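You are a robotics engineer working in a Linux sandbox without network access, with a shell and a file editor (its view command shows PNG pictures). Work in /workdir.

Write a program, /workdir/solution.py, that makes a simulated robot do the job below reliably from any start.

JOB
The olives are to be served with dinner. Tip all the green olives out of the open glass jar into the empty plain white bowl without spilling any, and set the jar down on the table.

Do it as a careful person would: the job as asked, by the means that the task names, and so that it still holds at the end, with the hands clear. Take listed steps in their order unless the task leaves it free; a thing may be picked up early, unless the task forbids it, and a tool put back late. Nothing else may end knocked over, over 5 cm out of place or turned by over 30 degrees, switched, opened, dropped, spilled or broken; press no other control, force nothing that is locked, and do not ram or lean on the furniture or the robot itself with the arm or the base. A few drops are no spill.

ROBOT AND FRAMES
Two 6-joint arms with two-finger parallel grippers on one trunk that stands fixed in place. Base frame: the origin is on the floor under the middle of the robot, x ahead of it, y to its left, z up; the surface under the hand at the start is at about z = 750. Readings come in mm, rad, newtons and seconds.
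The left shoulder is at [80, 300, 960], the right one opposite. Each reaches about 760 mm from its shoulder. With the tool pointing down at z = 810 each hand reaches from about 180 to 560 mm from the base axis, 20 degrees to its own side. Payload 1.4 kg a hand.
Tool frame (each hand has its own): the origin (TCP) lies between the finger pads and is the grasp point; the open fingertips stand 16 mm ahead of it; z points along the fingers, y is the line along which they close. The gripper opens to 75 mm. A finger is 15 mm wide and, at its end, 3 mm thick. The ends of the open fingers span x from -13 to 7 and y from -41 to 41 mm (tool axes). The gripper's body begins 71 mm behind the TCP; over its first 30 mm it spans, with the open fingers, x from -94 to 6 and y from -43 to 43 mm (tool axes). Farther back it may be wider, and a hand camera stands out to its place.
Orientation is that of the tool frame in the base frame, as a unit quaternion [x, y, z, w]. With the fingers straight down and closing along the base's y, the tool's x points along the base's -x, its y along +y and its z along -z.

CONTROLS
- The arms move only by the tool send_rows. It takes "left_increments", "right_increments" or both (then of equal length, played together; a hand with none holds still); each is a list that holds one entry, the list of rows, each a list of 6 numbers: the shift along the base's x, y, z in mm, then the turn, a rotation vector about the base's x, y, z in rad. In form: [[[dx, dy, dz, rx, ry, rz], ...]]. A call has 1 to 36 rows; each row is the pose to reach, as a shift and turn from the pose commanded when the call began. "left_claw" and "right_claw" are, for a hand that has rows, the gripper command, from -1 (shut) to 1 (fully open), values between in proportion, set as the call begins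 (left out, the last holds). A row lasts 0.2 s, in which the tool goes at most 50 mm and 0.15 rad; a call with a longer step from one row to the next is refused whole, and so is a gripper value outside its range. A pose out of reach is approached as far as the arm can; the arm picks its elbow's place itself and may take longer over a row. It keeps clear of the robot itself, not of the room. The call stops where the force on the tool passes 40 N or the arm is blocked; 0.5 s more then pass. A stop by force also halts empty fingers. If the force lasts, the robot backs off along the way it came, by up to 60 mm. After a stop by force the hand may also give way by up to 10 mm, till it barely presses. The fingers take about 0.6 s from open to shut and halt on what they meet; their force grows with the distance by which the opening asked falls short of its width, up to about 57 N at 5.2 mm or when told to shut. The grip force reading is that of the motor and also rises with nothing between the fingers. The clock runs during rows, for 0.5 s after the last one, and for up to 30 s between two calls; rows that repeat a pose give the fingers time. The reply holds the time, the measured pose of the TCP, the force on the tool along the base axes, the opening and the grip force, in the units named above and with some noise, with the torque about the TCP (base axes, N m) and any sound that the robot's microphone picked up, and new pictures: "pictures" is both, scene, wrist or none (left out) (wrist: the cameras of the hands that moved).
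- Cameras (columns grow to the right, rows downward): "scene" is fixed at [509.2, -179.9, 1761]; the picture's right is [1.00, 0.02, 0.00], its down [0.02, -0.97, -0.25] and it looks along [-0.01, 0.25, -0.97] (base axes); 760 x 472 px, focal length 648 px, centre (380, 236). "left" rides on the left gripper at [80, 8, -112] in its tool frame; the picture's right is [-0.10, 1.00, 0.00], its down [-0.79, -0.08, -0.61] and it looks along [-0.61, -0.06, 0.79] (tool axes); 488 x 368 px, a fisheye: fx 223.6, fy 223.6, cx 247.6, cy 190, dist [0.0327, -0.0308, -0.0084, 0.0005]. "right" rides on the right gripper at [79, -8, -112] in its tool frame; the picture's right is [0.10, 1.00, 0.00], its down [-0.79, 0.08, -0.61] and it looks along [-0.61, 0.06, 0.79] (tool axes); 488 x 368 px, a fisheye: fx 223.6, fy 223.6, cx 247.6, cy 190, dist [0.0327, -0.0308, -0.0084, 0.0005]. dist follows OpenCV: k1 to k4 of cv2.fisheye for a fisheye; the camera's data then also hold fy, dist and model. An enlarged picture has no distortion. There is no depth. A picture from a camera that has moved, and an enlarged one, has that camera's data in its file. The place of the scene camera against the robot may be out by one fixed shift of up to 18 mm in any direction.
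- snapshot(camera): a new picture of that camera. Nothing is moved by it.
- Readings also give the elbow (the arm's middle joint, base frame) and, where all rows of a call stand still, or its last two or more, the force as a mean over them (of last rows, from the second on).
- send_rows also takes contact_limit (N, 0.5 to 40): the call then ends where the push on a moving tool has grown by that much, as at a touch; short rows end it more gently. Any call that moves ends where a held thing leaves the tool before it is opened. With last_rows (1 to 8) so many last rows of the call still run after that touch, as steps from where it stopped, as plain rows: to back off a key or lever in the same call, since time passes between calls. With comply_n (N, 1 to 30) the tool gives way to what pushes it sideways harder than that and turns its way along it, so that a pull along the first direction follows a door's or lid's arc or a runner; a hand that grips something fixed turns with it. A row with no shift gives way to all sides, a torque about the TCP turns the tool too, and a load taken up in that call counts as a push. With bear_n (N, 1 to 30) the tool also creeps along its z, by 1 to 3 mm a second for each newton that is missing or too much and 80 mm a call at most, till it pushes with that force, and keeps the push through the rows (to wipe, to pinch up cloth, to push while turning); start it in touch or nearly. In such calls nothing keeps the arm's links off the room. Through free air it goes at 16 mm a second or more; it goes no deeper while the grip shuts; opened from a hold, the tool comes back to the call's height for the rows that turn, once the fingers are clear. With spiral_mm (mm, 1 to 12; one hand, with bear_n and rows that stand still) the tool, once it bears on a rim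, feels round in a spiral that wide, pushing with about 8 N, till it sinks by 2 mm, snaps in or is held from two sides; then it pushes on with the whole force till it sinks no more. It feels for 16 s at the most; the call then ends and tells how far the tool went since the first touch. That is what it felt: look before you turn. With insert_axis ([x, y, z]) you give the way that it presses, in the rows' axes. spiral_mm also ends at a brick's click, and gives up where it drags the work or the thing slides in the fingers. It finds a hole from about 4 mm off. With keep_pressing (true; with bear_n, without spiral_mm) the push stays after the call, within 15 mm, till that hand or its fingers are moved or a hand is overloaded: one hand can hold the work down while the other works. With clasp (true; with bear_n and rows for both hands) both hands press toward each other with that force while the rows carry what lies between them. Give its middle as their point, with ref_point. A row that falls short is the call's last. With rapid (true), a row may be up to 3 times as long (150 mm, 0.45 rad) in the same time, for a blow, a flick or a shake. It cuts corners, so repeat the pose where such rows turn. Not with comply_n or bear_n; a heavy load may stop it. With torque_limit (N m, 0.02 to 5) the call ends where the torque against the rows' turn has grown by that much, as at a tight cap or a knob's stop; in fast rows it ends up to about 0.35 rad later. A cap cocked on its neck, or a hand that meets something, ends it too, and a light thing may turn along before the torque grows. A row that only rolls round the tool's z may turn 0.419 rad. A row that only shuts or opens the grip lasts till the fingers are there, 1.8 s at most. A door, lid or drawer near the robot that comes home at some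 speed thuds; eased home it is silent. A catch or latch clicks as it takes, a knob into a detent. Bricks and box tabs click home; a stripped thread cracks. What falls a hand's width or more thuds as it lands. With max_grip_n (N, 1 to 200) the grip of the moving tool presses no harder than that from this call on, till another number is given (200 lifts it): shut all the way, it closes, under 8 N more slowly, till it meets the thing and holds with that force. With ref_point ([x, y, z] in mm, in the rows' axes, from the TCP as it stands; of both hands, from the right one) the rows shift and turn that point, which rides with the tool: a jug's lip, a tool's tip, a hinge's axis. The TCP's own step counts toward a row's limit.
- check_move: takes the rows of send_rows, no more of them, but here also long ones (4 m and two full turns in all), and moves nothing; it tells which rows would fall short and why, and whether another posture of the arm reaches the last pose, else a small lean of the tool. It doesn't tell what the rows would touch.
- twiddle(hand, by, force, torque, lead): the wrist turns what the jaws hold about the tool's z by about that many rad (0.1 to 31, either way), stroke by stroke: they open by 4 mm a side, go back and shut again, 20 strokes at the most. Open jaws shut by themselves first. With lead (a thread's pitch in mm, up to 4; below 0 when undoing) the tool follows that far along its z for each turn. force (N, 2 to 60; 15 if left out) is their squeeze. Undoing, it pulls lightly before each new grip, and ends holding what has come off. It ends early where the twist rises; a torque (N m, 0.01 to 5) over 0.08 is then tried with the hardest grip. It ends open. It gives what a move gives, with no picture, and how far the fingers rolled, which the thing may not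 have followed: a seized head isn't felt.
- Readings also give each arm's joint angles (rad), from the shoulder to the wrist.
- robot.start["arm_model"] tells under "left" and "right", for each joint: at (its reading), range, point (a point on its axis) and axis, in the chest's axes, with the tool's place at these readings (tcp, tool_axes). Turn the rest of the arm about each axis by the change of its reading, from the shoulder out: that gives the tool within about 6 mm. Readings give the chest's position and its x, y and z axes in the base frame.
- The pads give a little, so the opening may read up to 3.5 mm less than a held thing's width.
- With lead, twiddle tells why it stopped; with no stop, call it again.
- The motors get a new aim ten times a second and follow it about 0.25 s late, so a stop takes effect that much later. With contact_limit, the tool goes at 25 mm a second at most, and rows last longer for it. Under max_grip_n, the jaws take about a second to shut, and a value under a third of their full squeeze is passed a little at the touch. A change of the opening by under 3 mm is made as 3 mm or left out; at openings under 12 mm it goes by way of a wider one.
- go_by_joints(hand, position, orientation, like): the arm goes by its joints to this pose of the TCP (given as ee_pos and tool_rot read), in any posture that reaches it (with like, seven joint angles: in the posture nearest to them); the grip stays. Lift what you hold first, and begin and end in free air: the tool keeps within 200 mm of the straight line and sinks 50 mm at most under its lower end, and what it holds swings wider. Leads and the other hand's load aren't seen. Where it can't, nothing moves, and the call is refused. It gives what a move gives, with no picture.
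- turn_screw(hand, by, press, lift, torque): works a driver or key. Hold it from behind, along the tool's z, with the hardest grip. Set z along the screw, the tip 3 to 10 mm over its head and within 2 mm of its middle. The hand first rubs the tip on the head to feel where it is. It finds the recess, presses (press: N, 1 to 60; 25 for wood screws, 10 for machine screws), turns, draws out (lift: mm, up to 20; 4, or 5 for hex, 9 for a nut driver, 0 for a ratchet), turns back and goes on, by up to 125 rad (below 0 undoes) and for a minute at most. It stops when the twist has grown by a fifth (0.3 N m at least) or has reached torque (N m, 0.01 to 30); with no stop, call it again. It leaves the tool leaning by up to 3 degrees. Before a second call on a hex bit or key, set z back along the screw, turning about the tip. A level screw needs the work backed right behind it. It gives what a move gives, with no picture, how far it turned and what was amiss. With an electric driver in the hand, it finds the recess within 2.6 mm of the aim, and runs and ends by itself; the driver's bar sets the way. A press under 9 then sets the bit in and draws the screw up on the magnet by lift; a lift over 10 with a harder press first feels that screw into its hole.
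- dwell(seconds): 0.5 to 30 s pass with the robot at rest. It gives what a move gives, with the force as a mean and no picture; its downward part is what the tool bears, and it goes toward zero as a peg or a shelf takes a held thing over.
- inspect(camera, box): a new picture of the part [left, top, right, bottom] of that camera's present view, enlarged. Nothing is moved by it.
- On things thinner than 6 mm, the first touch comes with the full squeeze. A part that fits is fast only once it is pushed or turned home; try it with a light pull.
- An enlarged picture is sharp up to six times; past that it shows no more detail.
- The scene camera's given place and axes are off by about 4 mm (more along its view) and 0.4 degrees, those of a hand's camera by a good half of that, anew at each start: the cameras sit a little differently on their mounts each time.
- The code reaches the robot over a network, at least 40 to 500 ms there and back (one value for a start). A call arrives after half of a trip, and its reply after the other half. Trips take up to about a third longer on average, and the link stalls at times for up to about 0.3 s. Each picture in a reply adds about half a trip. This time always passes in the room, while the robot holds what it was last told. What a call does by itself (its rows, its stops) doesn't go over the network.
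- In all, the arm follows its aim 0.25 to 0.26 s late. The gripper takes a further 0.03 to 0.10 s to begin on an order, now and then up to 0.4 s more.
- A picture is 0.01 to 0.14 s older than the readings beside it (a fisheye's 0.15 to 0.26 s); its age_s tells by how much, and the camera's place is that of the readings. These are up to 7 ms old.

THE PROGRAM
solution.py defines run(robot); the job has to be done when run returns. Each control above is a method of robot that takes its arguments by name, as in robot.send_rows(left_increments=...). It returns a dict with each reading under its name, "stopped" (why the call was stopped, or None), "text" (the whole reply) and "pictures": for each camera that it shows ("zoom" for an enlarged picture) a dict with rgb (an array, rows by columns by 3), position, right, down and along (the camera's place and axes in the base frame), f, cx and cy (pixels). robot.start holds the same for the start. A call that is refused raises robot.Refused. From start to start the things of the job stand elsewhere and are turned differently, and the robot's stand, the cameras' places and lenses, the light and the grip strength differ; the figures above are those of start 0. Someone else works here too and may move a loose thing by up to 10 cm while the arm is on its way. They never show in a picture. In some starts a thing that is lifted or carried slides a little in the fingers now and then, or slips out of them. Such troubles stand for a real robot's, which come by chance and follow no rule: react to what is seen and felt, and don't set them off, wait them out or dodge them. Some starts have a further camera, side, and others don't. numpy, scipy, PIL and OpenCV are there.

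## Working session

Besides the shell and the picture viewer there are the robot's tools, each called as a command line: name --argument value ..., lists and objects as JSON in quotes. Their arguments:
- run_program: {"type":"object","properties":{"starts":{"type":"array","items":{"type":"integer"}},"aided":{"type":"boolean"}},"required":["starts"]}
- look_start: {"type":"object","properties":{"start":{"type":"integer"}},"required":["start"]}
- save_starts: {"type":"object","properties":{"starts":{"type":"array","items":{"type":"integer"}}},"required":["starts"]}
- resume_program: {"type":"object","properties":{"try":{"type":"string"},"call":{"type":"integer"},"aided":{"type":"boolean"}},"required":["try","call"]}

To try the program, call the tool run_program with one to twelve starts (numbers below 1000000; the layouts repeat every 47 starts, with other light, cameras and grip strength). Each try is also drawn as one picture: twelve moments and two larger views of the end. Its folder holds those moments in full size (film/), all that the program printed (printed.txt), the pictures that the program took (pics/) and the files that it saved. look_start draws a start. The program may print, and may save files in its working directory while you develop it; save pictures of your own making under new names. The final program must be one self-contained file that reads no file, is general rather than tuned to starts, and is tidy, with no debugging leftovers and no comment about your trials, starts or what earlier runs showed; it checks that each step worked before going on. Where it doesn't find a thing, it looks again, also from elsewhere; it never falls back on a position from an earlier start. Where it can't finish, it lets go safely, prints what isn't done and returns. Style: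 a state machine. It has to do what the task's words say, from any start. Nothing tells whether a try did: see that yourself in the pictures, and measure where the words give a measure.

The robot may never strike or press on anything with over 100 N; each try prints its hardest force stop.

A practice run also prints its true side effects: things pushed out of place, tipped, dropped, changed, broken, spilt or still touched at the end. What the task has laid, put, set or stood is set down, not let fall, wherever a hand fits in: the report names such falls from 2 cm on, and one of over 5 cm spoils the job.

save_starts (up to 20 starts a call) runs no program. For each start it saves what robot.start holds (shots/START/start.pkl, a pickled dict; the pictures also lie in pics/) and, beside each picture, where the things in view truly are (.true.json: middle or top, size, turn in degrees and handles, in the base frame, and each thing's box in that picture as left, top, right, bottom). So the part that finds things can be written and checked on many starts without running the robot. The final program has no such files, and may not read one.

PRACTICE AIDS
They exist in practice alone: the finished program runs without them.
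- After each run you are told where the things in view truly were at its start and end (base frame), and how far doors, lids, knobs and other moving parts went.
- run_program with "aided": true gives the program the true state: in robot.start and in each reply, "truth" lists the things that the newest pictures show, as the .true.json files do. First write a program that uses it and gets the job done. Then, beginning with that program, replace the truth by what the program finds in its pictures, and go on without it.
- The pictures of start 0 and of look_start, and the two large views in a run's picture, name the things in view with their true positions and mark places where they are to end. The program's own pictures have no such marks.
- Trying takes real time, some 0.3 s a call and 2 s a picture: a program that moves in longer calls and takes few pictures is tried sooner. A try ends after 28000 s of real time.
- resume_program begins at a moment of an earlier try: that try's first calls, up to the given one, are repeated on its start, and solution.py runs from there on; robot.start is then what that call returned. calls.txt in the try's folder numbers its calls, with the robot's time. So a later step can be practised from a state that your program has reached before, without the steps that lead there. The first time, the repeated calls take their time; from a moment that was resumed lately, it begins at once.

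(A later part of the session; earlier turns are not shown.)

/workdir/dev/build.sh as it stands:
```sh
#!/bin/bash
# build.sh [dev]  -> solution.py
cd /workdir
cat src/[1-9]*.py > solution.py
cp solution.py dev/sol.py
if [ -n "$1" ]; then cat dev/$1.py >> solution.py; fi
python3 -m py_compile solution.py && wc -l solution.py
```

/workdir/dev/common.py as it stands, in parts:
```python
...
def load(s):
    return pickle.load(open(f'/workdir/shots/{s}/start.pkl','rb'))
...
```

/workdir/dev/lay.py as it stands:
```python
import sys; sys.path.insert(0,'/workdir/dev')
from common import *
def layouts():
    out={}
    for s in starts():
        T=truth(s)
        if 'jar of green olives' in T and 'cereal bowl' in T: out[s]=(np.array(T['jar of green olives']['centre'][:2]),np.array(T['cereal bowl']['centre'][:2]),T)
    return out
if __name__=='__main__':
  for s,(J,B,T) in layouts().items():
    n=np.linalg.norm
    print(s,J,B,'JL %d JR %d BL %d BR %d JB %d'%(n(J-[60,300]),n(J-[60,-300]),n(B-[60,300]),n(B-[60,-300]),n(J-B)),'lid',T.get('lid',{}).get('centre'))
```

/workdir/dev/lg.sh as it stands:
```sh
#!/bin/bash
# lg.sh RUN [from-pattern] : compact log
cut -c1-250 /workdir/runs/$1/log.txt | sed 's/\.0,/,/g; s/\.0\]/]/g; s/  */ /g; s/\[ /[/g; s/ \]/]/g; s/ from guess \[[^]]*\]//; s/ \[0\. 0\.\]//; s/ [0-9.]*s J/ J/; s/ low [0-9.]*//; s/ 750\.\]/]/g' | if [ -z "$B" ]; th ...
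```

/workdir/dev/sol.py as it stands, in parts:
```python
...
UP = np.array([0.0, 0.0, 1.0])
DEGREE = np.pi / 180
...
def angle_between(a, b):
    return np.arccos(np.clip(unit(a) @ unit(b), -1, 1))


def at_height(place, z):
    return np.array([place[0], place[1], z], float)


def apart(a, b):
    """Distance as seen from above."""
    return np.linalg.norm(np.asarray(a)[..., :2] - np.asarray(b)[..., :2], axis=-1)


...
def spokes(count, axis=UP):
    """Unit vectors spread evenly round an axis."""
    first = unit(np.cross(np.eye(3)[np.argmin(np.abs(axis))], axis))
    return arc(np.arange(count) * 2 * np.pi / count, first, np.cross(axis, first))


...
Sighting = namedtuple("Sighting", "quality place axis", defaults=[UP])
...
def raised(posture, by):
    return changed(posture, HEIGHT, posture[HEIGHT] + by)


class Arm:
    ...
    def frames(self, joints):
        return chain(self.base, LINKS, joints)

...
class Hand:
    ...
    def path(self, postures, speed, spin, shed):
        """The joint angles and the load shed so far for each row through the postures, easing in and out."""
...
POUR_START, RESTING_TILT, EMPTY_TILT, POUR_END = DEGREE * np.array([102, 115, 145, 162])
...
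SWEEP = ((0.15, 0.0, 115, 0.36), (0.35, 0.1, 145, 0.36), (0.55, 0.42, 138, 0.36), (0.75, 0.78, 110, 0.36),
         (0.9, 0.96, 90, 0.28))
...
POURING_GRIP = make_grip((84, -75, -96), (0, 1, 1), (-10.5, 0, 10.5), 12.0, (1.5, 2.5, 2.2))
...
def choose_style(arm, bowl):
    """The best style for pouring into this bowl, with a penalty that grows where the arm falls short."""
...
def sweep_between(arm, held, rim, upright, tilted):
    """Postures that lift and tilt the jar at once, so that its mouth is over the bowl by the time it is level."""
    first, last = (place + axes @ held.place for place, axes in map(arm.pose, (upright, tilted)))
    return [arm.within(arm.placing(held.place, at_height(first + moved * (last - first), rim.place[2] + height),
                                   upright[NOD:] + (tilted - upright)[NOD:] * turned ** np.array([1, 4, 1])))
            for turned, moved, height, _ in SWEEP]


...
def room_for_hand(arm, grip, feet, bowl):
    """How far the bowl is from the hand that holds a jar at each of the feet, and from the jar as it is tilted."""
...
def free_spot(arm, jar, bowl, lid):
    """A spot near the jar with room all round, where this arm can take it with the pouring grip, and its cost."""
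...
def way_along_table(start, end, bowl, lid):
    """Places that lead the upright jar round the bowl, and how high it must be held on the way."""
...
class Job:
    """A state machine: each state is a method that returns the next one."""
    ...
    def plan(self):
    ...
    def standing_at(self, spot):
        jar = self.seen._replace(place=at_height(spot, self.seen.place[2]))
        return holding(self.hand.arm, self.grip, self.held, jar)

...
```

```bash
cd /workdir; cat src/20_view.py src/30_find.py; cat dev/p5.py
```

```text
# ---------------------------------------------------------------- pictures

Sighting = namedtuple("Sighting", "quality place axis", defaults=[UP])


def sample(image, pixels):
    flat = np.clip(pixels.reshape(-1, 2), -1e4, 1e4).astype(np.float32)
    count = len(flat)
    width = min(count, 4096)
    grid = np.pad(flat, ((0, -count % width), (0, 0))).reshape(-1, width, 2)
    values = cv2.remap(image, grid, None, cv2.INTER_LINEAR)
    return values.reshape((-1,) + image.shape[2:])[:count].reshape(pixels.shape[:-1] + image.shape[2:])


def edge_strength(gx, gy, nx, ny, knee=0.04):
    """From 0 to 1: how clearly the colours change along the normal (nx, ny) and not across it."""
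    across = np.sqrt(np.mean((gx * nx + gy * ny) ** 2, axis=-1))
    along = np.sqrt(np.mean((gy * nx - gx * ny) ** 2, axis=-1))
    return np.maximum(across - 1.5 * along, 0) / (across + knee)


class View:
    """A picture with its camera."""

    def __init__(self, picture):
        self.rgb = np.asarray(picture["rgb"]).astype(np.float32)
        self.place = np.array(picture["position"], float)
        self.axes = np.array([picture["right"], picture["down"], picture["along"]], float)
        self.focal = np.array([picture["f"], picture.get("fy", picture["f"])], float)
        self.centre = np.array([picture["cx"], picture["cy"]], float) - 0.5
        self.model, self.dist = picture.get("model"), picture.get("dist")
        self.gradients = {}

    def project(self, points):
        local = (np.asarray(points, float) - self.place) @ self.axes.T
        across, depth, k = local[..., :2], local[..., 2:], self.dist
        off = np.linalg.norm(across, axis=-1, keepdims=True) + 1e-9
        if self.model == "fisheye":
            angle = np.arctan2(off, depth)
            a2 = np.minimum(angle, 1.35) ** 2
            scale = angle * (1 + a2 * (k[0] + a2 * (k[1] + a2 * (k[2] + a2 * k[3])))) / off
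        else:
            scale = 1 / np.maximum(depth, 1.0)
            if self.model == "radial":
                r2 = np.minimum((off * scale) ** 2, 1.5)
                scale = scale * (1 + r2 * (k[0] + r2 * k[1]))
        return self.centre + self.focal * across * scale

    def facing(self, point, pixels_per_mm, size):
        """The picture as the camera would have taken it if turned to the point."""
        along = unit(point - self.place)
        right = unit(np.cross(self.axes[1], along))
        axes = np.array([right, np.cross(along, right), along])
        steps = (np.arange(size) + 0.5 - size / 2) / pixels_per_mm
        points = point + lattice(steps, steps) @ axes[1::-1]
        return View({"rgb": sample(self.rgb, self.project(points)).reshape(size, size, 3), "position": self.place,
                     "right": axes[0], "down": axes[1], "along": along, "cx": size / 2, "cy": size / 2,
                     "f": pixels_per_mm * np.linalg.norm(point - self.place)})

    def shows(self, pixels):
        inside = np.all((pixels >= 2) & (pixels <= np.array(self.rgb.shape[1::-1]) - 3), axis=-1)
        if self.model == "fisheye":
            inside &= np.linalg.norm(pixels - self.centre, axis=-1) < 1.05 * self.focal[0]
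        return inside

    def logarithm(self, blur, floor):
        return np.log(cv2.GaussianBlur(self.rgb, (0, 0), blur) + floor)

    def gradient(self, blur):
        if blur not in self.gradients:
            image = self.logarithm(blur, 25)
            self.gradients[blur] = [cv2.Sobel(image, cv2.CV_32F, *order) * blur / 8 for order in ((1, 0), (0, 1))]
        return self.gradients[blur]

    def edges(self, points, tangents, blur, knee=0.04):
        """How clearly an edge runs through each point along its tangent."""
        pixels = self.project(points)
        way = unit(self.project(points + 0.1 * tangents) - pixels)
        gx, gy = (sample(g, pixels) for g in self.gradient(blur))
        return edge_strength(gx, gy, -way[..., 1:], way[..., :1], knee) * self.shows(pixels)

    def colours(self):
        """Maps of olive green, lid green and plain white, with the tablecloth taken as white."""
        image = self.logarithm(1.0, 8)
        pixels = self.project(lattice(np.arange(420, 780, 8), np.arange(-300, 300, 8), [TABLE]))
        cloth = sample(image, pixels)[self.shows(pixels)]
        if len(cloth) < 100:
            cloth = image.reshape(-1, 3)
        cloth = cloth[cloth[:, 1] >= np.percentile(cloth[:, 1], 85) - 0.7]
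        image = image - np.median(cloth - cloth[:, 1:2], axis=0) - np.median(cloth[:, 1])
        light = image[..., 1]
        over_red, over_blue = light - image[..., 0], light - image[..., 2]
        return {"olive": ramp(over_red, -0.02, 0.02) * ramp(over_red, 0.2, 0.12)
                * ramp(over_blue - over_red, -0.02, 0.1) * ramp(light, -0.05, -0.35),
                "green": ramp(over_red, 0.3, 0.5) * ramp(over_blue, 0.3, 0.5),
                "plain": ramp(np.hypot(over_red - 0.02, over_blue), 0.16, 0.07) * ramp(light, -1.2, -0.8)}


# ---------------------------------------------------------------- finding things on the table

TABLE_PLACES = lattice(np.arange(320, 900, 8), np.arange(-420, 421, 8), [TABLE])


def places_near(place, reach):
    return TABLE_PLACES[apart(TABLE_PLACES, place) < reach]


def better(*sightings):
    return max(sightings, key=lambda sighting: sighting.quality)


def share(view, image, points):
    """Mean of a map over each set of points; those outside the picture count as a little."""
    pixels = view.project(points)
    return np.where(view.shows(pixels), sample(image, pixels), 0.25).mean(axis=-1)


def best_place(score, places):
    """Tries the places, then more finely round the best of them."""
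    best = places[np.argsort(-score(places[:, None]))[:12]]
    places = (best[:, None] + lattice(np.arange(-6, 7, 2), np.arange(-6, 7, 2), [0])).reshape(-1, 3)
    values = score(places[:, None])
    return Sighting(values.max(), places[np.argmax(values)])


def find_jar(view, colours, places=TABLE_PLACES):
    angles = np.linspace(-1.7, 1.7, 15)[:, None]

    def score(feet):
        away = unit((feet - view.place) * [1, 1, 0])
        behind = np.cos(angles) * away + np.sin(angles) * np.cross(UP, away)
        return (share(view, colours["olive"], feet + disc(36, 40) + 98 * UP)
                - share(view, colours["olive"], feet + 48 * behind + 105 * UP))
    return best_place(score, places)


def find_heap(view, colours, places):
    return best_place(lambda feet: share(view, colours["olive"], feet + disc(35, 40) + 30 * UP), places)


def find_lid(view, colours, places=TABLE_PLACES):
    def score(feet):
        return (share(view, colours["green"], feet + disc(LID_RADIUS, 30) + LID_HEIGHT * UP)
                - share(view, colours["green"], feet + 52 * spokes(12) + LID_HEIGHT * UP))
    return best_place(score, places)


def find_bowl(view, colours, places=TABLE_PLACES):
    plain = cv2.erode(colours["plain"], np.ones((5, 5)))
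    outward = spokes(48)

    def plainness(feet):
        return share(view, plain, feet + disc(64, 60) + BOWL_HEIGHT * UP)

    def score(feet):
        rim = view.edges(feet + BOWL_RADIUS * outward + BOWL_HEIGHT * UP, np.cross(UP, outward), 1.5, knee=0.01)
        return plainness(feet) ** 2 * ramp(rim.mean(axis=-1), 0.0, 0.75)
    return best_place(score, places[np.argsort(-plainness(places[:, None]))[:800]])


import sys; sys.path.insert(0,'/workdir/dev')
from sol import *
from lay import layouts
from common import load
np.set_printoptions(suppress=True,precision=0,linewidth=200)
class Rb:
    start=load(0)
    class Refused(Exception): pass
def sagang(arm,po,com,W=6.5):
    q=arm.joints(po);s=arm.sag(q,com);qc=q+W*s-0.5*PLAY*np.tanh(s*STIFFNESS/30)
    return Rotation.from_matrix(arm.frames(qc)[1]@arm.frames(q)[1].T).magnitude()
held=POURING_GRIP.jar
body=np.vstack([held.place-h*held.axis+r*spokes(24,held.axis) for h,r in ((0,32),(35,42),(60,42),(85,42),(110,42),(133,42))])
tool=np.vstack([lattice([-94,-44,6],[-43,0,43],[-71,-101,-150]),lattice([60,80,105],[-25,25],[-95,-123]),lattice([-50,6],[-45,45],[-30])])
def clear(P,B):
    r=apart(P,B);z=P[:,2]-750
    return np.hypot(np.maximum(r-np.interp(z,[0,12,30,50,68],[33,46,62,71,75]),0),np.maximum(z-68,0)).min()
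for s,(J,B,T) in layouts().items():
    if s>46: break
    j=Job(Rb());j.jar=at_height(J,750);j.bowl=at_height(B,750);j.lid=at_height(T['lid']['centre'],750)
    st=j.plan();out=[s,st.__name__[:4],j.pourer.side[0],j.hand.side[0],j.grip.wrist[:1]/DEGREE]
    if st.__name__!='sight_bowl':
        S=getattr(j,'goal',None)
        if S is None: S=free_spot(j.pourer.arm,j.jar,j.bowl,j.lid)[0]
        j.seen=Sighting(1,at_height(J,890));j.held=j.grip.jar
        po=raised(j.standing_at(S),22)
        out+=[S[:2],'len %d bowl %d lid %d h %d'%(apart(S,J),apart(S,B),apart(S,j.lid),way_along_table(j.jar,S,j.bowl,j.lid)[1]),j.hand.arm.reaches(po)]
        p0=j.pourer;j.jar=S;out+=[j.plan().__name__=='sight_bowl' and j.pourer is p0]
    h=j.hand=j.pourer;j.grip=POURING_GRIP;j.held=held;j.rim=Sighting(1,j.bowl+68*UP);j.style=sty=choose_style(h.arm,j.bowl);j.seen=Sighting(1,at_height(j.jar,883))
    up=raised(j.standing_at(j.jar),18);h.posture=lambda:up
    tip=[j.tilted(t) for t in np.linspace(POUR_START,EMPTY_TILT,4)]
    path=[q for q,_ in h.path(sweep_between(h.arm,held,j.rim,up,tip[0])+tip,80,[x[-1] for x in SWEEP]+[.16,.037,.037,.037],0.)]+[h.arm.joints(j.tilted(POUR_END))]
    F=[h.arm.frames(q) for q in path];com=held.place-68*held.axis
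    tl=np.array([angle_between(f[1]@held.axis,UP) for f in F])/DEGREE
    out+=['| w',sty.swing,sty.nods[0],'pen %d'%sty.penalty,'rows',len(path),((tl>25)&(tl<95)).sum(),'sag %.3f %.3f'%(sagang(h.arm,tip[0],com),sagang(h.arm,tip[-1],com)),'tilt %d'%tl.max(),'q4 %d'%(min(q[3] for q in path)/DEGREE),'clr %d %d'%(min(clear(f[0]+body@f[1].T,B) for f in F),min(clear(f[0]+tool@f[1].T,B) for f in F)),'x %d'%max((f[0]+body@f[1].T)[:,0].max() for f in F)]
    print(*out)
```

```bash
cd /workdir; grep -H MOVED runs/04[4-9]*/log.txt | cut -c1-170; cat runs/049_start121/printed.txt | head -20; sed -n 60,70p runs/049_start121/calls.txt | cut -c1-250; cat dev/x11* src/x11* 2>/dev/null
```

```text
runs/045_start4/log.txt:   MOVED cereal bowl [591.0, -183.0, 784.0] [523.0, -204.0, 784.0] in send_rows 24 42.6
runs/046_start23/log.txt:   MOVED jar of green olives [486.0, -7.0, 816.0] [503.0, -12.0, 816.0] in send_rows 56 98.0
runs/048_start35/log.txt:   MOVED jar of green olives [599.0, 56.0, 816.0] [585.0, 72.0, 816.0] in send_rows 21 37.7
runs/048_start35/log.txt:   MOVED jar of green olives [585.0, 72.0, 816.0] [563.0, 86.0, 816.0] in send_rows 47 86.0
runs/049_start121/log.txt:   MOVED cereal bowl [591.0, 0.0, 784.0] [509.0, -139.0, 784.0] in send_rows 66 164.8
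Trouble in 'fetch': stopped in row 3 (left hand): the arm was blocked; the commanded pose is now the measured one
The jar is not where it was; looking again.
The jar is not where it was; looking again.
The jar is not where it was; looking again.
The jar is not where it was; looking again.
The jar is not where it was; looking again.
The jar is not where it was; looking again.
The jar is not where it was; looking again.
The jar is not where it was; looking again.
The jar is not where it was; looking again.
The jar is not where it was; looking again.
The jar is not where it was; looking again.
The jar is not where it was; looking again.
Giving up: too many attempts to survey.
Not done: the olives are not all known to be in the bowl.
60 142.9 s inspect
61 150.0 s send_rows
62 153.2 s send_rows
63 160.3 s send_rows
64 160.5 s inspect
65 160.9 s snapshot
66 164.8 s send_rows
67 165.0 s inspect
68 170.6 s send_rows
69 172.6 s send_rows
70 174.6 s send_rows


# ======== development logging
import time as _time, pickle as _pickle
np.set_printoptions(suppress=True, precision=1, linewidth=200)
_LOG = open("log.txt", "w")
_T = {}
_FITS = []
def _log(*a): print(*a, file=_LOG, flush=True)
def _truth():
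    j, b = _T.get("jar of green olives"), _T.get("cereal bowl")
    return (f"J{j['centre']} tilt {j['tilt']} low {j['foot_top_z'][0]}" if j else "") + (f" B{b['centre']}" if b else "")
class _Spy:
    def __init__(s, r): s.r = r; s.n = 0
    def __getattr__(s, name):
        f = getattr(s.r, name)
        if name not in ("send_rows", "snapshot", "inspect", "go_by_joints", "dwell"): return f
        def g(**k):
            r = f(**k); s.n += 1
            for t in r.get("truth") or []:
                o = _T.get(t["name"])
                if o and t["name"] in ("cereal bowl", "lid", "jar of green olives") and apart(o["centre"], t["centre"]) > 12 and not (t["name"][0] == "j" and any(h.gap() < 70 for h in _JOB.hands)):
                    _log("   MOVED", t["name"], o["centre"], t["centre"], "in", name, s.n, r.get("clock"))
                _T[t["name"]] = t
            if name == "send_rows": _T["rows"] = max(len(v[0]) for a, v in k.items() if a.endswith("increments"))
            if name == "send_rows" and ("thud" in r["text"] or "sound" in r["text"].lower()): _log("   TEXT", [l for l in r["text"].splitlines() if "thud" in l or "sound" in l.lower()])
            if r.get("sound"): _log("   SOUND", r["sound"])
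            return r
        return g
def _wrap_state(name):
    f = getattr(Job, name)
    def g(self):
        _log(f"== {name} #{self.robot.n} {self.hand.side}", "jar", self.jar, "bowl", self.bowl, "lid", self.lid, self.style if name == "pour" else "", self.grip.wrist / DEGREE if name == "approach" else "")
        return f(self)
    g.__name__ = name
    setattr(Job, name, g)
for _n in "prepare survey plan approach descend grasp seat fetch lift carry aim pour shake_out bring_back set_down sight_bowl let_go withdraw verify recover give_up finish".split():
    if hasattr(Job, _n): _wrap_state(_n)
def _wrap_fit(name):
    f = globals()[name]
    def g(view, *a, **k):
        t = _time.process_time(); r = f(view, *a, **k)
        extra = ""
        if name in ("fit_mouth", "fit_jar"):
            h = _JOB.hand.in_tool(r)
            extra = f"off {h.place - _JOB.grip.jar.place} lean {np.cross(_JOB.grip.jar.axis, h.axis) / DEGREE} from guess {r.place - a[0]}"
        if name == "fit_slide":
            extra = f"SLIDE {(a[0].place - r.place) @ r.axis:.1f}"
        elif name.startswith("fit_"):
            _FITS.append((name, _JOB.robot.n, view.place.tolist(), [np.asarray(x).tolist() for x in a], float(r.quality), r.place.tolist(), r.axis.tolist(), [x.tolist() for x in _JOB.hand.pose()]))
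            open("fits.txt", "w").write(repr(_FITS))
        _log(f"   #{_JOB.robot.n} {name} q {r.quality:.2f}", r.place, r.axis[:2] / DEGREE, extra, f"{_time.process_time() - t:.1f}s", _truth())
        return r
    globals()[name] = g
for _n in "fit_slide fit_mouth fit_jar fit_bowl fit_fingers find_jar find_bowl find_lid find_heap".split(): _wrap_fit(_n)
_move = Hand.move
def _m(self, *postures, **k):
    try: _move(self, *postures, **k)
    finally:
        p, R = self.pose()
        if _JOB.aloft and _T.get("cereal bowl") and _JOB.rim:
            up = turn_about(2, self.posture()[0]) @ _JOB.rim.axis; Q = turn_between(up, UP) @ R
            mine = p + Q @ (_JOB.held.place - 67 * _JOB.held.axis) - (_JOB.rim.place - 34 * UP)
            true = np.array(_T["jar of green olives"]["centre"]) - _T["cereal bowl"]["centre"]
            _log("   AIM true-mine (out, left, up)", (true - mine) @ turn_about(2, self.posture()[0]), "tilt mine %.0f true %.0f" % (angle_between(Q @ _JOB.held.axis, UP) / DEGREE, _T["jar of green olives"]["tilt"]),
                 "rim-true", (_JOB.rim.place - 34 * UP - _T["cereal bowl"]["centre"]) @ turn_about(2, self.posture()[0]))
        _log(f"   #{self.robot.n} move t {self.reply['clock']} n {_T.get('rows')}", p, "err", p - self.arm.pose(postures[-1])[0], "wr", self.posture()[3:] / DEGREE,
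             f"sag {Rotation.from_matrix(R @ self.arm.frames(self.aim)[1].T).magnitude():.3f} W {self.load:.1f} gap {self.gap()}", _truth())
Hand.move = _m
_fingers = Hand.fingers
def _f(self, claw):
    _fingers(self, claw); _log(f"   #{self.robot.n} fingers", claw, self.gap(), self.reply[self.side + "_gripper_force"], self.pose()[0], _truth())
Hand.fingers = _f
def run(robot):
    global _JOB
    for t in robot.start.get("truth") or []: _T[t["name"]] = t
    _JOB = Job(_Spy(robot)); _JOB.run()
    for n in ("jar of green olives", "cereal bowl"): _log(_T.get(n))
    _log(list(_T))

_rec = Job.recover
def recover(self):
    if _T and _T.get("jar of green olives", {}).get("tilt", 0) > 25 and not self.hand.load: return None
    return _rec(self)
Job.recover = recover
```

View /workdir/runs/049_start121/film.png

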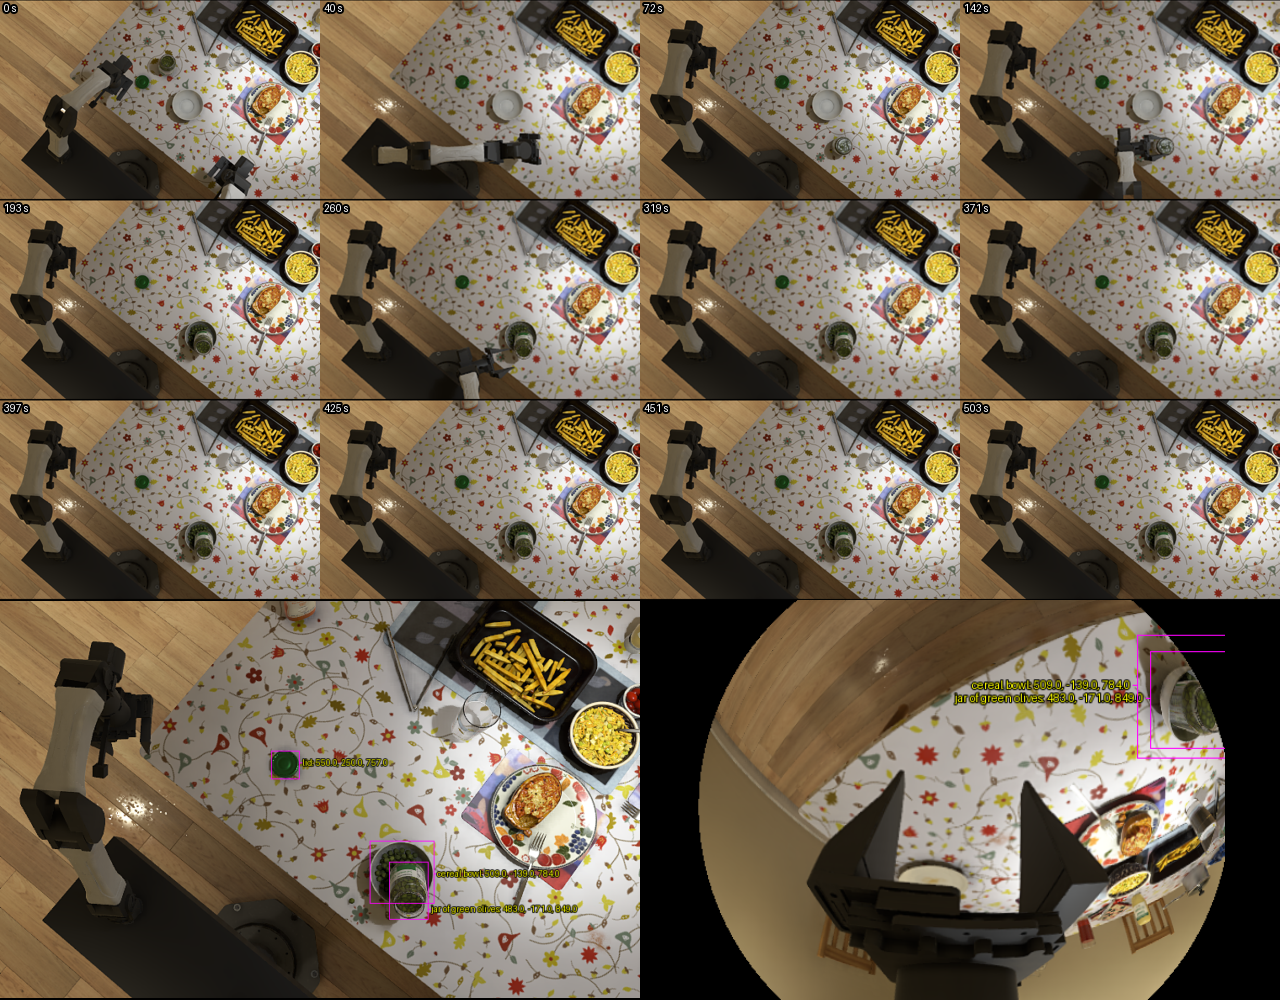

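```bash
cd /workdir; dev/build.sh >/dev/null; cat > dev/p6.py <<'EOF'
import sys; sys.path.insert(0,'/workdir/dev')
from sol import *
from lay import layouts
from common import load
np.set_printoptions(suppress=True,precision=0,linewidth=200)
class Rb:
    start=load(0)
    class Refused(Exception): pass
held=POURING_GRIP.jar
body=np.vstack([held.place-h*held.axis+r*spokes(24,held.axis) for h,r in ((0,32),(35,42),(60,42),(85,42),(110,42),(133,42))])
def clear(P,B):
    r=apart(P,B);z=P[:,2]-750
    return np.hypot(np.maximum(r-np.interp(z,[0,12,30,50,68],[33,46,62,71,75]),0),np.maximum(z-68,0)).min()
j=Job(Rb());J=np.array([483,-173,750.]);B=np.array([591,0,750.])
h=j.hand=j.hands[1];j.jar=J;j.bowl=B;j.grip=POURING_GRIP;j.held=held;j.rim=Sighting(1,B+68*UP);j.style=choose_style(h.arm,B);j.seen=Sighting(1,at_height(J,883))
print(j.style)
def show(path):
    for q in path:
        f=h.arm.frames(q);P=f[0]+body@f[1].T
        print(f[0],'tilt %d'%(angle_between(f[1]@held.axis,UP)/DEGREE),'low',P[np.argmin(P[:,2])],'clr %d'%clear(P,B),q/DEGREE)
up=raised(j.standing_at(J),18);h.posture=lambda:up
tip=[j.tilted(t) for t in np.linspace(POUR_START,EMPTY_TILT,4)]
show([q for q,_ in h.path(sweep_between(h.arm,held,j.rim,up,tip[0])+tip,80,[x[-1] for x in SWEEP]+[.16,.037,.037,.037],0.)][:14])
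print()
h.posture=lambda:j.tilted(RESTING_TILT)
tilted, upright = j.tilted(POUR_START), raised(j.standing_at(J), 45)
sweep = sweep_between(h.arm, held, j.rim, upright, tilted)[::-1]
show([q for q,_ in h.path([tilted, *sweep, upright, raised(upright, -23)],[80] * (len(sweep) + 2) + [6],[0.36] * (len(sweep) + 1) + [0.15, 0.15],0.)])
EOF
python3 dev/p6.py; grep -h -A3 '== bring_back' runs/04[89]*/log.txt | grep -c AIM; grep -h -B0 -A4 '== bring_back' runs/04[89]*/log.txt | grep ' move ' | cut -c1-150
```

```text
Style(swing=-68, nods=(0, -10), penalty=np.float64(4.242992523383805))
[ 478. -167.  916.] tilt 6 low [ 464. -190.  778.] clr 76 [ 41.  42.  14.  23. -75. -95.]
[ 481. -163.  941.] tilt 20 low [ 492. -163.  801.] clr 41 [ 41.  38.  15.  14. -75. -93.]
[ 501. -132.  962.] tilt 40 low [ 547. -100.  833.] clr 28 [ 42.  39.  10.   1. -75. -89.]
[541. -70. 950.] tilt 60 low [612.  -5. 848.] clr 29 [ 44.  51.  -6. -11. -74. -85.]
[578. -10. 926.] tilt 78 low [664.  79. 858.] clr 45 [ 46.  67. -29. -19. -72. -82.]
[598.  21. 906.] tilt 93 low [626.  48. 866.] clr 47 [ 47.  78. -44. -28. -70. -80.]
[602.  28. 892.] tilt 102 low [632.  60. 858.] clr 40 [ 47.  82. -45. -37. -68. -78.]
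[601.  26. 891.] tilt 104 low [632.  60. 859.] clr 40 [ 47.  81. -44. -38. -68. -76.]
[600.  25. 890.] tilt 106 low [611.  30. 859.] clr 41 [ 47.  80. -42. -39. -68. -75.]
[600.  24. 889.] tilt 108 low [610.  30. 859.] clr 40 [ 47.  80. -41. -41. -68. -73.]
[599.  23. 888.] tilt 110 low [610.  29. 858.] clr 40 [ 47.  79. -40. -42. -68. -71.]
[598.  21. 887.] tilt 112 low [610.  29. 857.] clr 39 [ 47.  79. -38. -43. -68. -69.]
[597.  20. 886.] tilt 114 low [609.  29. 857.] clr 38 [ 47.  78. -37. -44. -68. -68.]
[596.  19. 885.] tilt 116 low [609.  29. 856.] clr 38 [ 46.  78. -36. -45. -68. -66.]

[600.  24. 889.] tilt 108 low [610.  30. 859.] clr 40 [ 47.  80. -41. -41. -68. -73.]
[599.  23. 902.] tilt 95 low [628.  51. 864.] clr 45 [ 47.  79. -44. -30. -70. -79.]
[574. -16. 929.] tilt 76 low [658.  69. 856.] clr 43 [ 46.  65. -26. -18. -73. -83.]
[535. -78. 954.] tilt 58 low [604. -18. 847.] clr 29 [ 44.  49.  -4.  -9. -74. -86.]
[ 496. -139.  963.] tilt 38 low [ 539. -110.  832.] clr 34 [ 42.  38.  12.   3. -75. -89.]
[ 480. -164.  939.] tilt 18 low [ 488. -168.  799.] clr 45 [ 41.  38.  15.  15. -75. -93.]
[ 478. -167.  932.] tilt 8 low [ 467. -188.  793.] clr 71 [ 41.  40.  14.  24. -75. -95.]
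[ 478. -167.  929.] tilt 0 low [ 452. -201.  795.] clr 86 [ 41.  41.  11.  32. -75. -96.]
[ 478. -167.  923.] tilt 0 low [ 455. -142.  789.] clr 88 [ 41.  42.  11.  31. -75. -96.]
[ 478. -167.  917.] tilt 0 low [ 455. -142.  784.] clr 88 [ 41.  43.  12.  30. -75. -96.]
[ 478. -167.  912.] tilt 0 low [ 455. -142.  778.] clr 87 [ 41.  43.  12.  29. -75. -96.]
[ 478. -167.  908.] tilt 0 low [ 455. -142.  774.] clr 87 [ 41.  44.  12.  28. -75. -96.]
[ 478. -167.  906.] tilt 0 low [ 455. -142.  772.] clr 86 [ 41.  44.  12.  28. -75. -96.]
3
   #53 move t 120.1 n 15 [449.    4.8 898.6] err [-0.3  0.4 -0.8] wr [  83.3  -74.1 -100.2] sag 0.066 W 3.8 gap 63.0 J[449.0, 2.0, 835.0] tilt 2 low 7
   #86 move t 205.4 n 15 [448.8   6.8 913.7] err [ 0.8 -0.6 -0.4] wr [ 83.9 -79.  -91.9] sag 0.086 W 4.1 gap 62.7 J[469.0, 0.0, 834.0] tilt 2 low 766.
   #84 move t 200.3 n 15 [454.6  57.3 902. ] err [-0.8 -1.2 -0.6] wr [ 84.5 -74.3 -97.3] sag 0.067 W 3.7 gap 63.1 J[452.0, 58.0, 831.0] tilt 3 low 762
```

```bash
cd /workdir; cat > dev/p7.py <<'EOF'
import sys; sys.path.insert(0,'/workdir/dev')
from sol import *
from lay import layouts
from common import load
from collections import Counter
np.set_printoptions(suppress=True,precision=0,linewidth=200)
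class Rb:
    start=load(0)
    class Refused(Exception): pass
rng=np.random.default_rng(0)
j=Job(Rb())
for s,(J,B,T) in layouts().items():
    if s>46: break
    res={}
    for k in range(6):
        e=np.r_[rng.uniform(-14,14,2),0]*(k>0)
        j.jar=at_height(J,750)+e+np.r_[rng.uniform(-5,5,2),0];j.bowl=at_height(B,750)+e;j.lid=at_height(T['lid']['centre'],750)+e
        st=j.plan();key=st.__name__[:4]+' '+j.pourer.side[0]+j.hand.side[0]
        pen=choose_style(j.pourer.arm,j.bowl).penalty
        if st.__name__=='approach':
            S,c=free_spot(j.pourer.arm,j.jar,j.bowl,j.lid)
            res.setdefault(key,[]).append((pen,apart(S,J),c,way_along_table(j.jar,S,j.bowl,j.lid)[1],room_for_hand(j.pourer.arm,POURING_GRIP,S,j.bowl)))
        else: res.setdefault(key,[]).append((pen,))
    print(s,np.array(J)[:2],np.array(B)[:2],*[f'| {k} x{len(v)} {np.min(v,0)}..{np.max(v,0)}' for k,v in res.items()])
EOF
python3 dev/p7.py | sed 's/\. */ /g; s/  */ /g'
```

```text
0 [684 201 ] [602 -66 ] | appr rl x6 [ 0 269 315 22 57 ] [ 2 277 371 22 65 ]
1 [676 103 ] [ 673 -111 ] | appr rl x6 [ 7 209 235 22 81 ] [ 13 231 250 22 91 ]
2 [485 98 ] [448 -74 ] | sigh ll x6 [0] [0]
3 [534 143 ] [ 499 -116 ] | sigh ll x6 [2 ] [4 ]
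4 [656 54 ] [ 591 -183 ] | appr rl x6 [ 0 159 190 22 60 ] [ 0 192 203 22 62 ]
5 [725 100 ] [ 564 -156 ] | appr rl x6 [ 0 248 275 22 60 ] [ 0 266 299 22 63 ]
6 [598 49 ] [ 634 -247 ] | appr rl x6 [ 0 115 138 22 149 ] [ 2 126 152 22 158 ]
7 [647 96 ] [ 562 -171 ] | appr rl x6 [ 0 177 209 22 60 ] [ 0 203 229 22 67 ]
8 [592 191 ] [517 -49 ] | sigh ll x6 [0] [0]
9 [636 129 ] [ 519 -104 ] | appr rl x4 [ 0 196 289 22 58 ] [ 0 200 325 22 66 ] | appr ll x2 [ 2 73 94 22 140 ] [ 2 91 100 22 146 ]
10 [702 164 ] [507 -67 ] | appr ll x6 [ 0 126 149 22 113 ] [ 2 135 182 22 127 ]
11 [428 185 ] [529 -78 ] | sigh ll x5 [2 ] [4 ] | appr rl x1 [ 0 119 263 22 57 ] [ 0 119 263 22 57 ]
12 [682 105 ] [538 -99 ] | appr rl x5 [ 0 232 333 22 57 ] [ 0 238 362 22 66 ] | appr ll x1 [ 2 123 148 22 97 ] [ 2 123 148 22 97 ]
13 [583 87 ] [ 495 -140 ] | appr rl x6 [ 1 119 149 22 59 ] [ 1 122 171 22 67 ]
14 [524 81 ] [ 500 -169 ] | appr rl x6 [ 1 69 99 22 68 ] [ 1 69 116 22 94 ]
15 [628 61 ] [ 511 -141 ] | appr rl x6 [ 0 152 176 22 56 ] [ 1 158 228 22 67 ]
16 [489 103 ] [ 559 -152 ] | appr rl x6 [ 0 69 102 22 66 ] [ 0 76 130 22 93 ]
17 [712 118 ] [ 607 -143 ] | appr rl x6 [ 0 262 273 22 60 ] [ 2 274 298 22 64 ]
18 [596 125 ] [419 -86 ] | appr ll x3 [ 0 36 73 22 123 ] [ 0 47 88 22 136 ] | sigh ll x3 [0] [0]
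19 [708 153 ] [ 660 -115 ] | appr rl x6 [ 7 266 290 22 88 ] [ 7 281 299 22 100 ]
20 [684 143 ] [ 589 -110 ] | appr rl x6 [ 0 234 277 22 59 ] [ 0 245 305 22 63 ]
21 [701 189 ] [634 -25 ] | appr rl x4 [ 7 278 337 22 61 ] [ 8 282 349 22 63 ] | appr ll x2 [ 13 126 175 22 77 ] [ 14 127 177 22 77 ]
22 [715 105 ] [ 514 -111 ] | appr rl x6 [ 0 258 348 22 57 ] [ 0 271 393 22 66 ]
23 [542 20 ] [ 526 -160 ] | appr rl x5 [ 0 55 78 22 60 ] [ 1 66 99 22 62 ] | sigh rr x1 [1] [1]
24 [762 128 ] [ 607 -170 ] | appr rl x6 [ 0 306 318 22 60 ] [ 0 319 338 22 63 ]
25 [556 157 ] [595 -48 ] | appr rl x5 [ 0 145 235 22 58 ] [ 2 145 263 22 66 ] | sigh ll x1 [7] [7]
26 [595 22 ] [ 567 -279 ] | appr rl x6 [ 0 104 112 22 130 ] [ 0 126 143 22 142 ]
27 [685 198 ] [591 0 ] | appr ll x5 [ 2 131 406 22 26 ] [ 7 138 468 22 30 ] | appr rl x1 [ 7 278 458 22 52 ] [ 7 278 458 22 52 ]
28 [615 122 ] [617 -50 ] | appr rl x6 [ 2 167 215 22 60 ] [ 7 181 266 22 63 ]
29 [613 119 ] [508 -95 ] | appr ll x3 [ 2 53 100 22 88 ] [ 2 62 103 22 94 ] | appr rl x3 [ 0 173 295 22 60 ] [ 0 175 308 22 66 ]
30 [477 59 ] [ 601 -188 ] | sigh rr x6 [0] [0]
31 [717 176 ] [535 -16 ] | appr ll x6 [ 0 141 169 22 61 ] [ 2 152 195 22 69 ]
32 [688 0 ] [ 539 -152 ] | appr rl x6 [ 0 200 230 22 60 ] [ 0 210 244 22 65 ]
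33 [669 153 ] [452 -10 ] | appr ll x6 [ 0 103 135 22 52 ] [ 0 115 233 22 74 ]
34 [742 97 ] [ 486 -181 ] | appr rl x6 [ 1 258 280 22 61 ] [ 1 262 311 22 63 ]
35 [599 56 ] [ 550 -203 ] | appr rl x6 [ 0 123 144 22 72 ] [ 0 150 155 22 82 ]
36 [422 146 ] [406 -77 ] | sigh ll x6 [0] [0]
37 [591 96 ] [ 529 -229 ] | appr rl x6 [ 0 133 162 22 123 ] [ 1 144 181 22 136 ]
38 [744 75 ] [487 -99 ] | appr ll x6 [ 0 189 219 22 100 ] [ 2 195 232 22 103 ]
39 [665 37 ] [ 519 -197 ] | appr rl x6 [ 1 159 195 22 61 ] [ 1 168 209 22 65 ]
40 [707 114 ] [ 608 -100 ] | appr rl x6 [ 0 243 281 22 59 ] [ 2 250 295 22 65 ]
41 [741 183 ] [ 641 -187 ] | appr rl x6 [ 2 310 325 22 124 ] [ 2 321 349 22 133 ]
42 [740 84 ] [ 491 -132 ] | appr rl x6 [ 1 272 311 22 60 ] [ 1 279 351 22 64 ]
43 [538 -50 ] [ 561 -237 ] | sigh rr x6 [0] [0]
44 [713 55 ] [ 545 -151 ] | appr rl x6 [ 0 228 254 22 60 ] [ 0 239 285 22 64 ]
45 [564 126 ] [769 -18 ] | appr rl x4 [ 34 129 163 22 153 ] [ 35 129 170 22 164 ] | sigh ll x2 [38 ] [43 ]
46 [574 82 ] [ 606 -169 ] | appr rl x6 [ 0 106 132 22 102 ] [ 0 122 154 22 106 ]
```

```bash
cd /workdir; for d in runs/04[789]_*; do echo -n "$(basename $d) "; grep -A1 '== pour' $d/log.txt | tail -2 | sed 's/.*#[0-9]* \(left\|right\) jar.*bowl \(\[[^]]*\]\).*swing=\([-0-9]*\), nods=(\([0-9]*\).*/\1 \2 \3 \4/; s/AIM true-mine (out, left, up)//' | tr '\n' ' ' | sed 's/  */ /g'; echo; done; B=1 dev/lg.sh 049_start44 '== sight_bowl' | grep -v fit_mouth | head -60
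```

```text
047_start1 
047_start24 
048_start28 right [624. -46. 750.] -58 0 [ 4.8 -4.9 2.9] tilt mine 145 true 144 rim-true [15.4 -9.8 -3.4] 
048_start29 right [516. -92. 750.] -78 0 [ 2.5 -3.1 5.4] tilt mine 145 true 144 rim-true [-0.7 1.9 5.8] 
048_start31 left [538. -8. 750.] -78 0 [ 1.8 -8.1 3.9] tilt mine 145 true 144 rim-true [-10.4 -0.9 13. ] 
048_start32 right [ 538. -152. 750.] -78 0 [-2.2 -6.3 -1.2] tilt mine 145 true 143 rim-true [-3.1 2.7 -0.1] 
048_start33 left [452. -16. 750.] -78 0 [ 0.1 -5. 3.2] tilt mine 145 true 145 rim-true [ -4.1 -10.3 13.5] 
048_start35 right [ 550. -206. 750.] -78 0 [-3.8 -3.3 1.3] tilt mine 145 true 146 rim-true [-9.2 8.1 3.9] 
048_start37 right [ 518. -230. 750.] -80 20 [4.7 1.8 7.1] tilt mine 145 true 146 rim-true [-6.1 7. 9.8] 
048_start39 right [ 526. -204. 750.] -80 20 [ 0.8 -5.5 0.8] tilt mine 145 true 145 rim-true [-1.7 4.4 4.4] 
048_start40 right [ 608. -102. 750.] -68 0 [ 2.7 -2. 2.7] tilt mine 145 true 145 rim-true [-1.3 4.6 8.9] 
048_start41 right [ 648. -174. 750.] -68 0 [1.1 0.8 2.1] tilt mine 145 true 143 rim-true [-2.3 -0.1 0.2] 
048_start42 right [ 478. -134. 750.] -80 20 [-0.5 -2. 3.8] tilt mine 145 true 146 rim-true [-10.9 16.7 9.9] 
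048_start45 right [786. -28. 750.] 15 0 [-1. 11. 1.6] tilt mine 145 true 143 rim-true [13.8 4.9 -5.1] 
049_start100 right [ 642. -242. 750.] -68 0 [ 1.9 -4.1 3.6] tilt mine 145 true 145 rim-true [11.5 -6.7 -1.9] 
049_start106 right [546. -98. 750.] -78 0 [-2.9 -1.5 0.5] tilt mine 145 true 145 rim-true [-10.3 12.5 8.8] 
049_start112 left [418. -84. 750.] -78 0 [ 3.3 -9.4 5.2] tilt mine 145 true 141 rim-true [-0.3 -5.7 5.3] 
049_start118 right [ 602. -168. 750.] -78 0 [ 3.2 -6. 5.5] tilt mine 146 true 144 rim-true [ 22.1 -12.1 -5.2] 
049_start119 right [592. -52. 750.] -68 0 [ 2.4 -2.1 1.8] tilt mine 145 true 145 rim-true [13.8 -6.7 -3.9] 
049_start121 right [590. -8. 750.] -68 0 [5.3 1. 6. ] tilt mine 145 true 146 rim-true [13.2 -3.1 -3.3] 
049_start123 left [516. -92. 750.] -68 0 [-0.4 0.8 6.7] tilt mine 145 true 145 rim-true [-19.4 -3.2 19.6] 
049_start129 right [ 552. -210. 750.] -78 0 [-2.3 -4.3 1.7] tilt mine 144 true 144 rim-true [-8.6 7.9 5. ] 
049_start132 left [496. -88. 750.] -68 0 [ 2.7 -7.3 2.2] tilt mine 145 true 141 rim-true [-9. -3.6 11.5] 
049_start44 right [ 564. -158. 750.] -78 0 [-7.2 1.8 -0.4] tilt mine 146 true 147 rim-true [-25.5 29.3 17.9] 
049_start46 right [ 614. -166. 750.] -78 0 [-1.2 -1. 4.7] tilt mine 145 true 146 rim-true [-8.1 4.9 9.4] 
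049_start95 right [ 672. -118. 750.] -58 0 [ 1.5 -0.8 3.2] tilt mine 146 true 146 rim-true [ 31.7 -13.8 -16.2] 
== sight_bowl #34 right jar [490. -4.] bowl [564. -158.] lid [618. 194.] 
 #35 fingers -1 0.0 42.7 [354.7 -508.3 1005.5] J[472, 2, 816] tilt 0 B[545, -151, 784]
 #36 move t 79.6 n 29 [490.1 -129.2 982.3] err [-1.3 1.8 -0.5] wr [-0.2 -78.2 -104.2] sag 0.019 W 0.0 gap 0.0 J[472, 2, 816] tilt 0 B[545, -151, 784]
 #37 fit_bowl q 0.67 [522.5 -128.7 831.6] [-6. -6.3] J[472, 2, 816] tilt 0 B[545, -151, 784]
 #38 fingers 1 75.0 0.1 [489.3 -130.1 980.7] J[472, 2, 816] tilt 0 B[545, -151, 784]
== approach #38 right jar [490. -4.] bowl [564. -158.] lid [618. 194.] [84. -75. -96.]
 #39 move t 88.8 n 20 [408.5 32.1 942.] err [-1.6 0.6 -2.8] wr [85. -74. -94.5] sag 0.017 W 0.0 gap 75.0 J[472, 1, 816] tilt 0 B[545, -151, 784]
 #40 find_jar q 0.51 [458. 28.] J[472, 1, 816] tilt 0 B[545, -151, 784]
 #42 find_bowl q 0.94 [546. -152.] J[472, 1, 816] tilt 0 B[545, -151, 784]
 #42 find_lid q 0.84 [598. 204.] J[472, 1, 816] tilt 0 B[545, -151, 784]
 #42 find_bowl q 0.49 [570. -162.] J[472, 1, 816] tilt 0 B[545, -151, 784]
 #42 find_lid q 0.89 [618. 194.] J[472, 1, 816] tilt 0 B[545, -151, 784]
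== descend #42 right jar [490. -4.] bowl [564. -158.] lid [618. 194.] 
 #43 move t 96.3 n 7 [435.2 28.5 934.7] err [-0.1 0.1 0.] wr [84.1 -77. -87.9] sag 0.016 W 0.0 gap 75.0 J[472, 1, 816] tilt 0 B[545, -151, 784]
 #45 move t 101.5 n 7 [437. 22.1 904.9] err [-0.4 -1.6 -1.6] wr [84.5 -78.4 -86.9] sag 0.018 W 0.0 gap 75.0 J[472, 1, 816] tilt 0 B[545, -151, 784]
 #47 move t 106.2 n 5 [433.9 22.2 899.2] err [-0.3 1.9 2.1] wr [82.8 -77.7 -88.3] sag 0.009 W 0.0 gap 75.0 J[472, 1, 816] tilt 0 B[545, -151, 784]
== grasp #47 right jar [490. -4.] bowl [564. -158.] lid [618. 194.] 
 #49 fingers -1 63.1 57.0 [433. 21. 899.3] J[471, 1, 817] tilt 0 B[545, -151, 784]
== lift #49 right jar [490. -4.] bowl [564. -158.] lid [618. 194.] 
 #51 move t 115.7 n 12 [432.7 18.2 919.2] err [-0.2 -2.9 2.6] wr [84.8 -78.2 -87.] sag 0.116 W 6.1 gap 63.1 J[467, -3, 837] tilt 4 B[545, -151, 784]
 #53 find_bowl q 0.94 [546. -152.] J[472, 4, 841] tilt 2 B[545, -151, 784]
 #53 find_lid q 0.84 [598. 204.] J[472, 4, 841] tilt 2 B[545, -151, 784]
 #53 find_bowl q 0.56 [570. -162.] J[472, 4, 841] tilt 2 B[545, -151, 784]
 #53 find_lid q 0.89 [618. 194.] J[472, 4, 841] tilt 2 B[545, -151, 784]
 #54 fit_slide q 0.54 [439.2 15.6 918.1] [-6.6 -6.7] SLIDE 0.2 J[473, 6, 842] tilt 1 B[545, -151, 784]
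== pour #54 right jar [490. -4.] bowl [564. -158.] lid [618. 194.] Style(swing=-78, nods=(0, -5), penalty=0) 
 AIM true-mine (out, left, up) [-7.2 1.8 -0.4] tilt mine 146 true 147 rim-true [-25.5 29.3 17.9]
 #55 move t 124.6 n 32 [499.1 -141.9 898.1] err [0.9 1. 4.3] wr [-6.1 -77.9 -28.4] sag 0.054 W 3.8 gap 63.0 J[569, -138, 935] tilt 147 B[545, -151, 784]
== shake_out #55 right jar [490. -4.] bowl [564. -158.] lid [618. 194.] 
 AIM true-mine (out, left, up) [-8.4 2.4 -2.8] tilt mine 161 true 162 rim-true [-25.6 29.3 17.9]
 #56 move t 128.0 n 13 [496.6 -141.8 891.] err [-0.7 -0.4 -2.9] wr [-3.5 -77.7 -7.4] sag 0.072 W 4.6 gap 63.0 J[554, -154, 933] tilt 162 B[545, -151, 784]
 AIM true-mine (out, left, up) [-5.2 0.9 0.1] tilt mine 114 true 114 rim-true [-25.5 29.4 17.9]
 #57 move t 136.1 n 36 [518.4 -128.4 907.8] err [0.5 0.3 0.9] wr [-1. -77.8 -57.3] sag 0.099 W 4.4 gap 63.0 J[606, -104, 917] tilt 114 B[545, -151, 784]
 #58 fit_slide q 0.46 [522.3 -133.4 905.2] [-38.7 -28.1] SLIDE -2.5 J[606, -104, 917] tilt 114 B[545, -151, 784]
== bring_back #58 right jar [490. -4.] bowl [564. -158.] lid [618. 194.] 
 #60 find_bowl q 0.19 [674. -238.] J[606, -104, 917] tilt 114 B[545, -151, 784]
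 #60 find_lid q 0.84 [598. 204.] J[606, -104, 917] tilt 114 B[545, -151, 784]
 #60 find_bowl q 0.14 [620. -290.] J[606, -104, 917] tilt 114 B[545, -151, 784]
 #60 find_lid q 0.89 [618. 194.] J[606, -104, 917] tilt 114 B[545, -151, 784]
 AIM true-mine (out, left, up) [-26.9 6.4 -3.] tilt mine 1 true 7 rim-true [-13.6 36.4 17.9]
 #61 move t 143.4 n 15 [431.5 20.2 916.] err [-2.4 -1.9 -2.7] wr [85.6 -76.8 -86.1] sag 0.094 W 4.8 gap 63.0 J[458, -10, 830] tilt 7 B[545, -151, 784]
== set_down #61 right jar [490. -4.] bowl [564. -158.] lid [618. 194.] 
 #62 fit_slide q 0.53 [437.6 17.3 914.6] [-5.3 -7.4] SLIDE 0.2 J[460, -6, 830] tilt 7 B[545, -151, 784]
 #63 move t 146.5 n 9 [432.1 21.7 896.9] err [-1.6 -0.1 3.5] wr [84.1 -78.4 -88.] sag 0.083 W 4.2 gap 63.0 J[472, 6, 818] tilt 1 B[545, -151, 784]
 #64 move t 149.2 n 9 [433.4 23.7 897.5] err [1.5 2.1 0.8] wr [82.1 -78. -88.1] sag 0.032 W 0.0 gap 63.0 J[473, 7, 817] tilt 2 B[545, -151, 784]
== let_go #64 right jar [490. -4.] bowl [564. -158.] lid [618. 194.] 
 #65 fingers 1 75.0 0.0 [433.2 23.1 897.7] J[473, 7, 816] tilt 0 B[545, -151, 784]
 #66 move t 154.1 n 10 [433.3 22.3 942.] err [0.2 -1.3 -1.1] wr [82.6 -78.1 -88.] sag 0.017 W 0.0 gap 75.0 J[473, 7, 816] tilt 0 B[545, -151, 784]
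== verify #67 right jar [490. -4.] bowl [564. -158.] lid [618. 194.] 
 #68 move t 166.6 n 36 [356.5 -507.5 1005.6] err [21.2 -14.8 -4.4] wr [83.8 -0. 0.3] sag 0.092 W 0.0 gap 75.0 J[473, 7, 816] tilt 0 B[545, -151, 784]
 #69 find_heap q 1.00 [554. -170.] J[473, 7, 816] tilt 0 B[545, -151, 784]
== finish #69 right jar [490. -4.] bowl [564. -158.] lid [618. 194.] 
 #70 move t 169.1 n 6 [355.7 -508.4 1005.3] err [20.4 -15.7 -4.7] wr [83.9 0.2 -0.3] sag 0.088 W 0.0 gap 75.0 J[473, 7, 816] tilt 0 B[545, -151, 784]
{'name': 'jar of green olives', 'centre': [473, 7, 816], 'size': [84, 84, 133], 'yaw': -15, 'tilt': 0, 'foot_top_z': [750, 883]}
{'name': 'cereal bowl', 'centre': [545, -151, 784], 'size': [150, 148, 68], 'yaw': -114, 'tilt': 0, 'foot_top_z': [750, 818]}
['jar of green olives', 'cereal bowl', 'lid', 'dinner fork', 'piece of stuffing', 'rows', 'tongs', 'pint glass', 'tongs arm', 'burger sauce bottle flip lid', 'burger sauce bottle', 'stuffed squash', 'chip', 'place mat', 'dinner plate']
```

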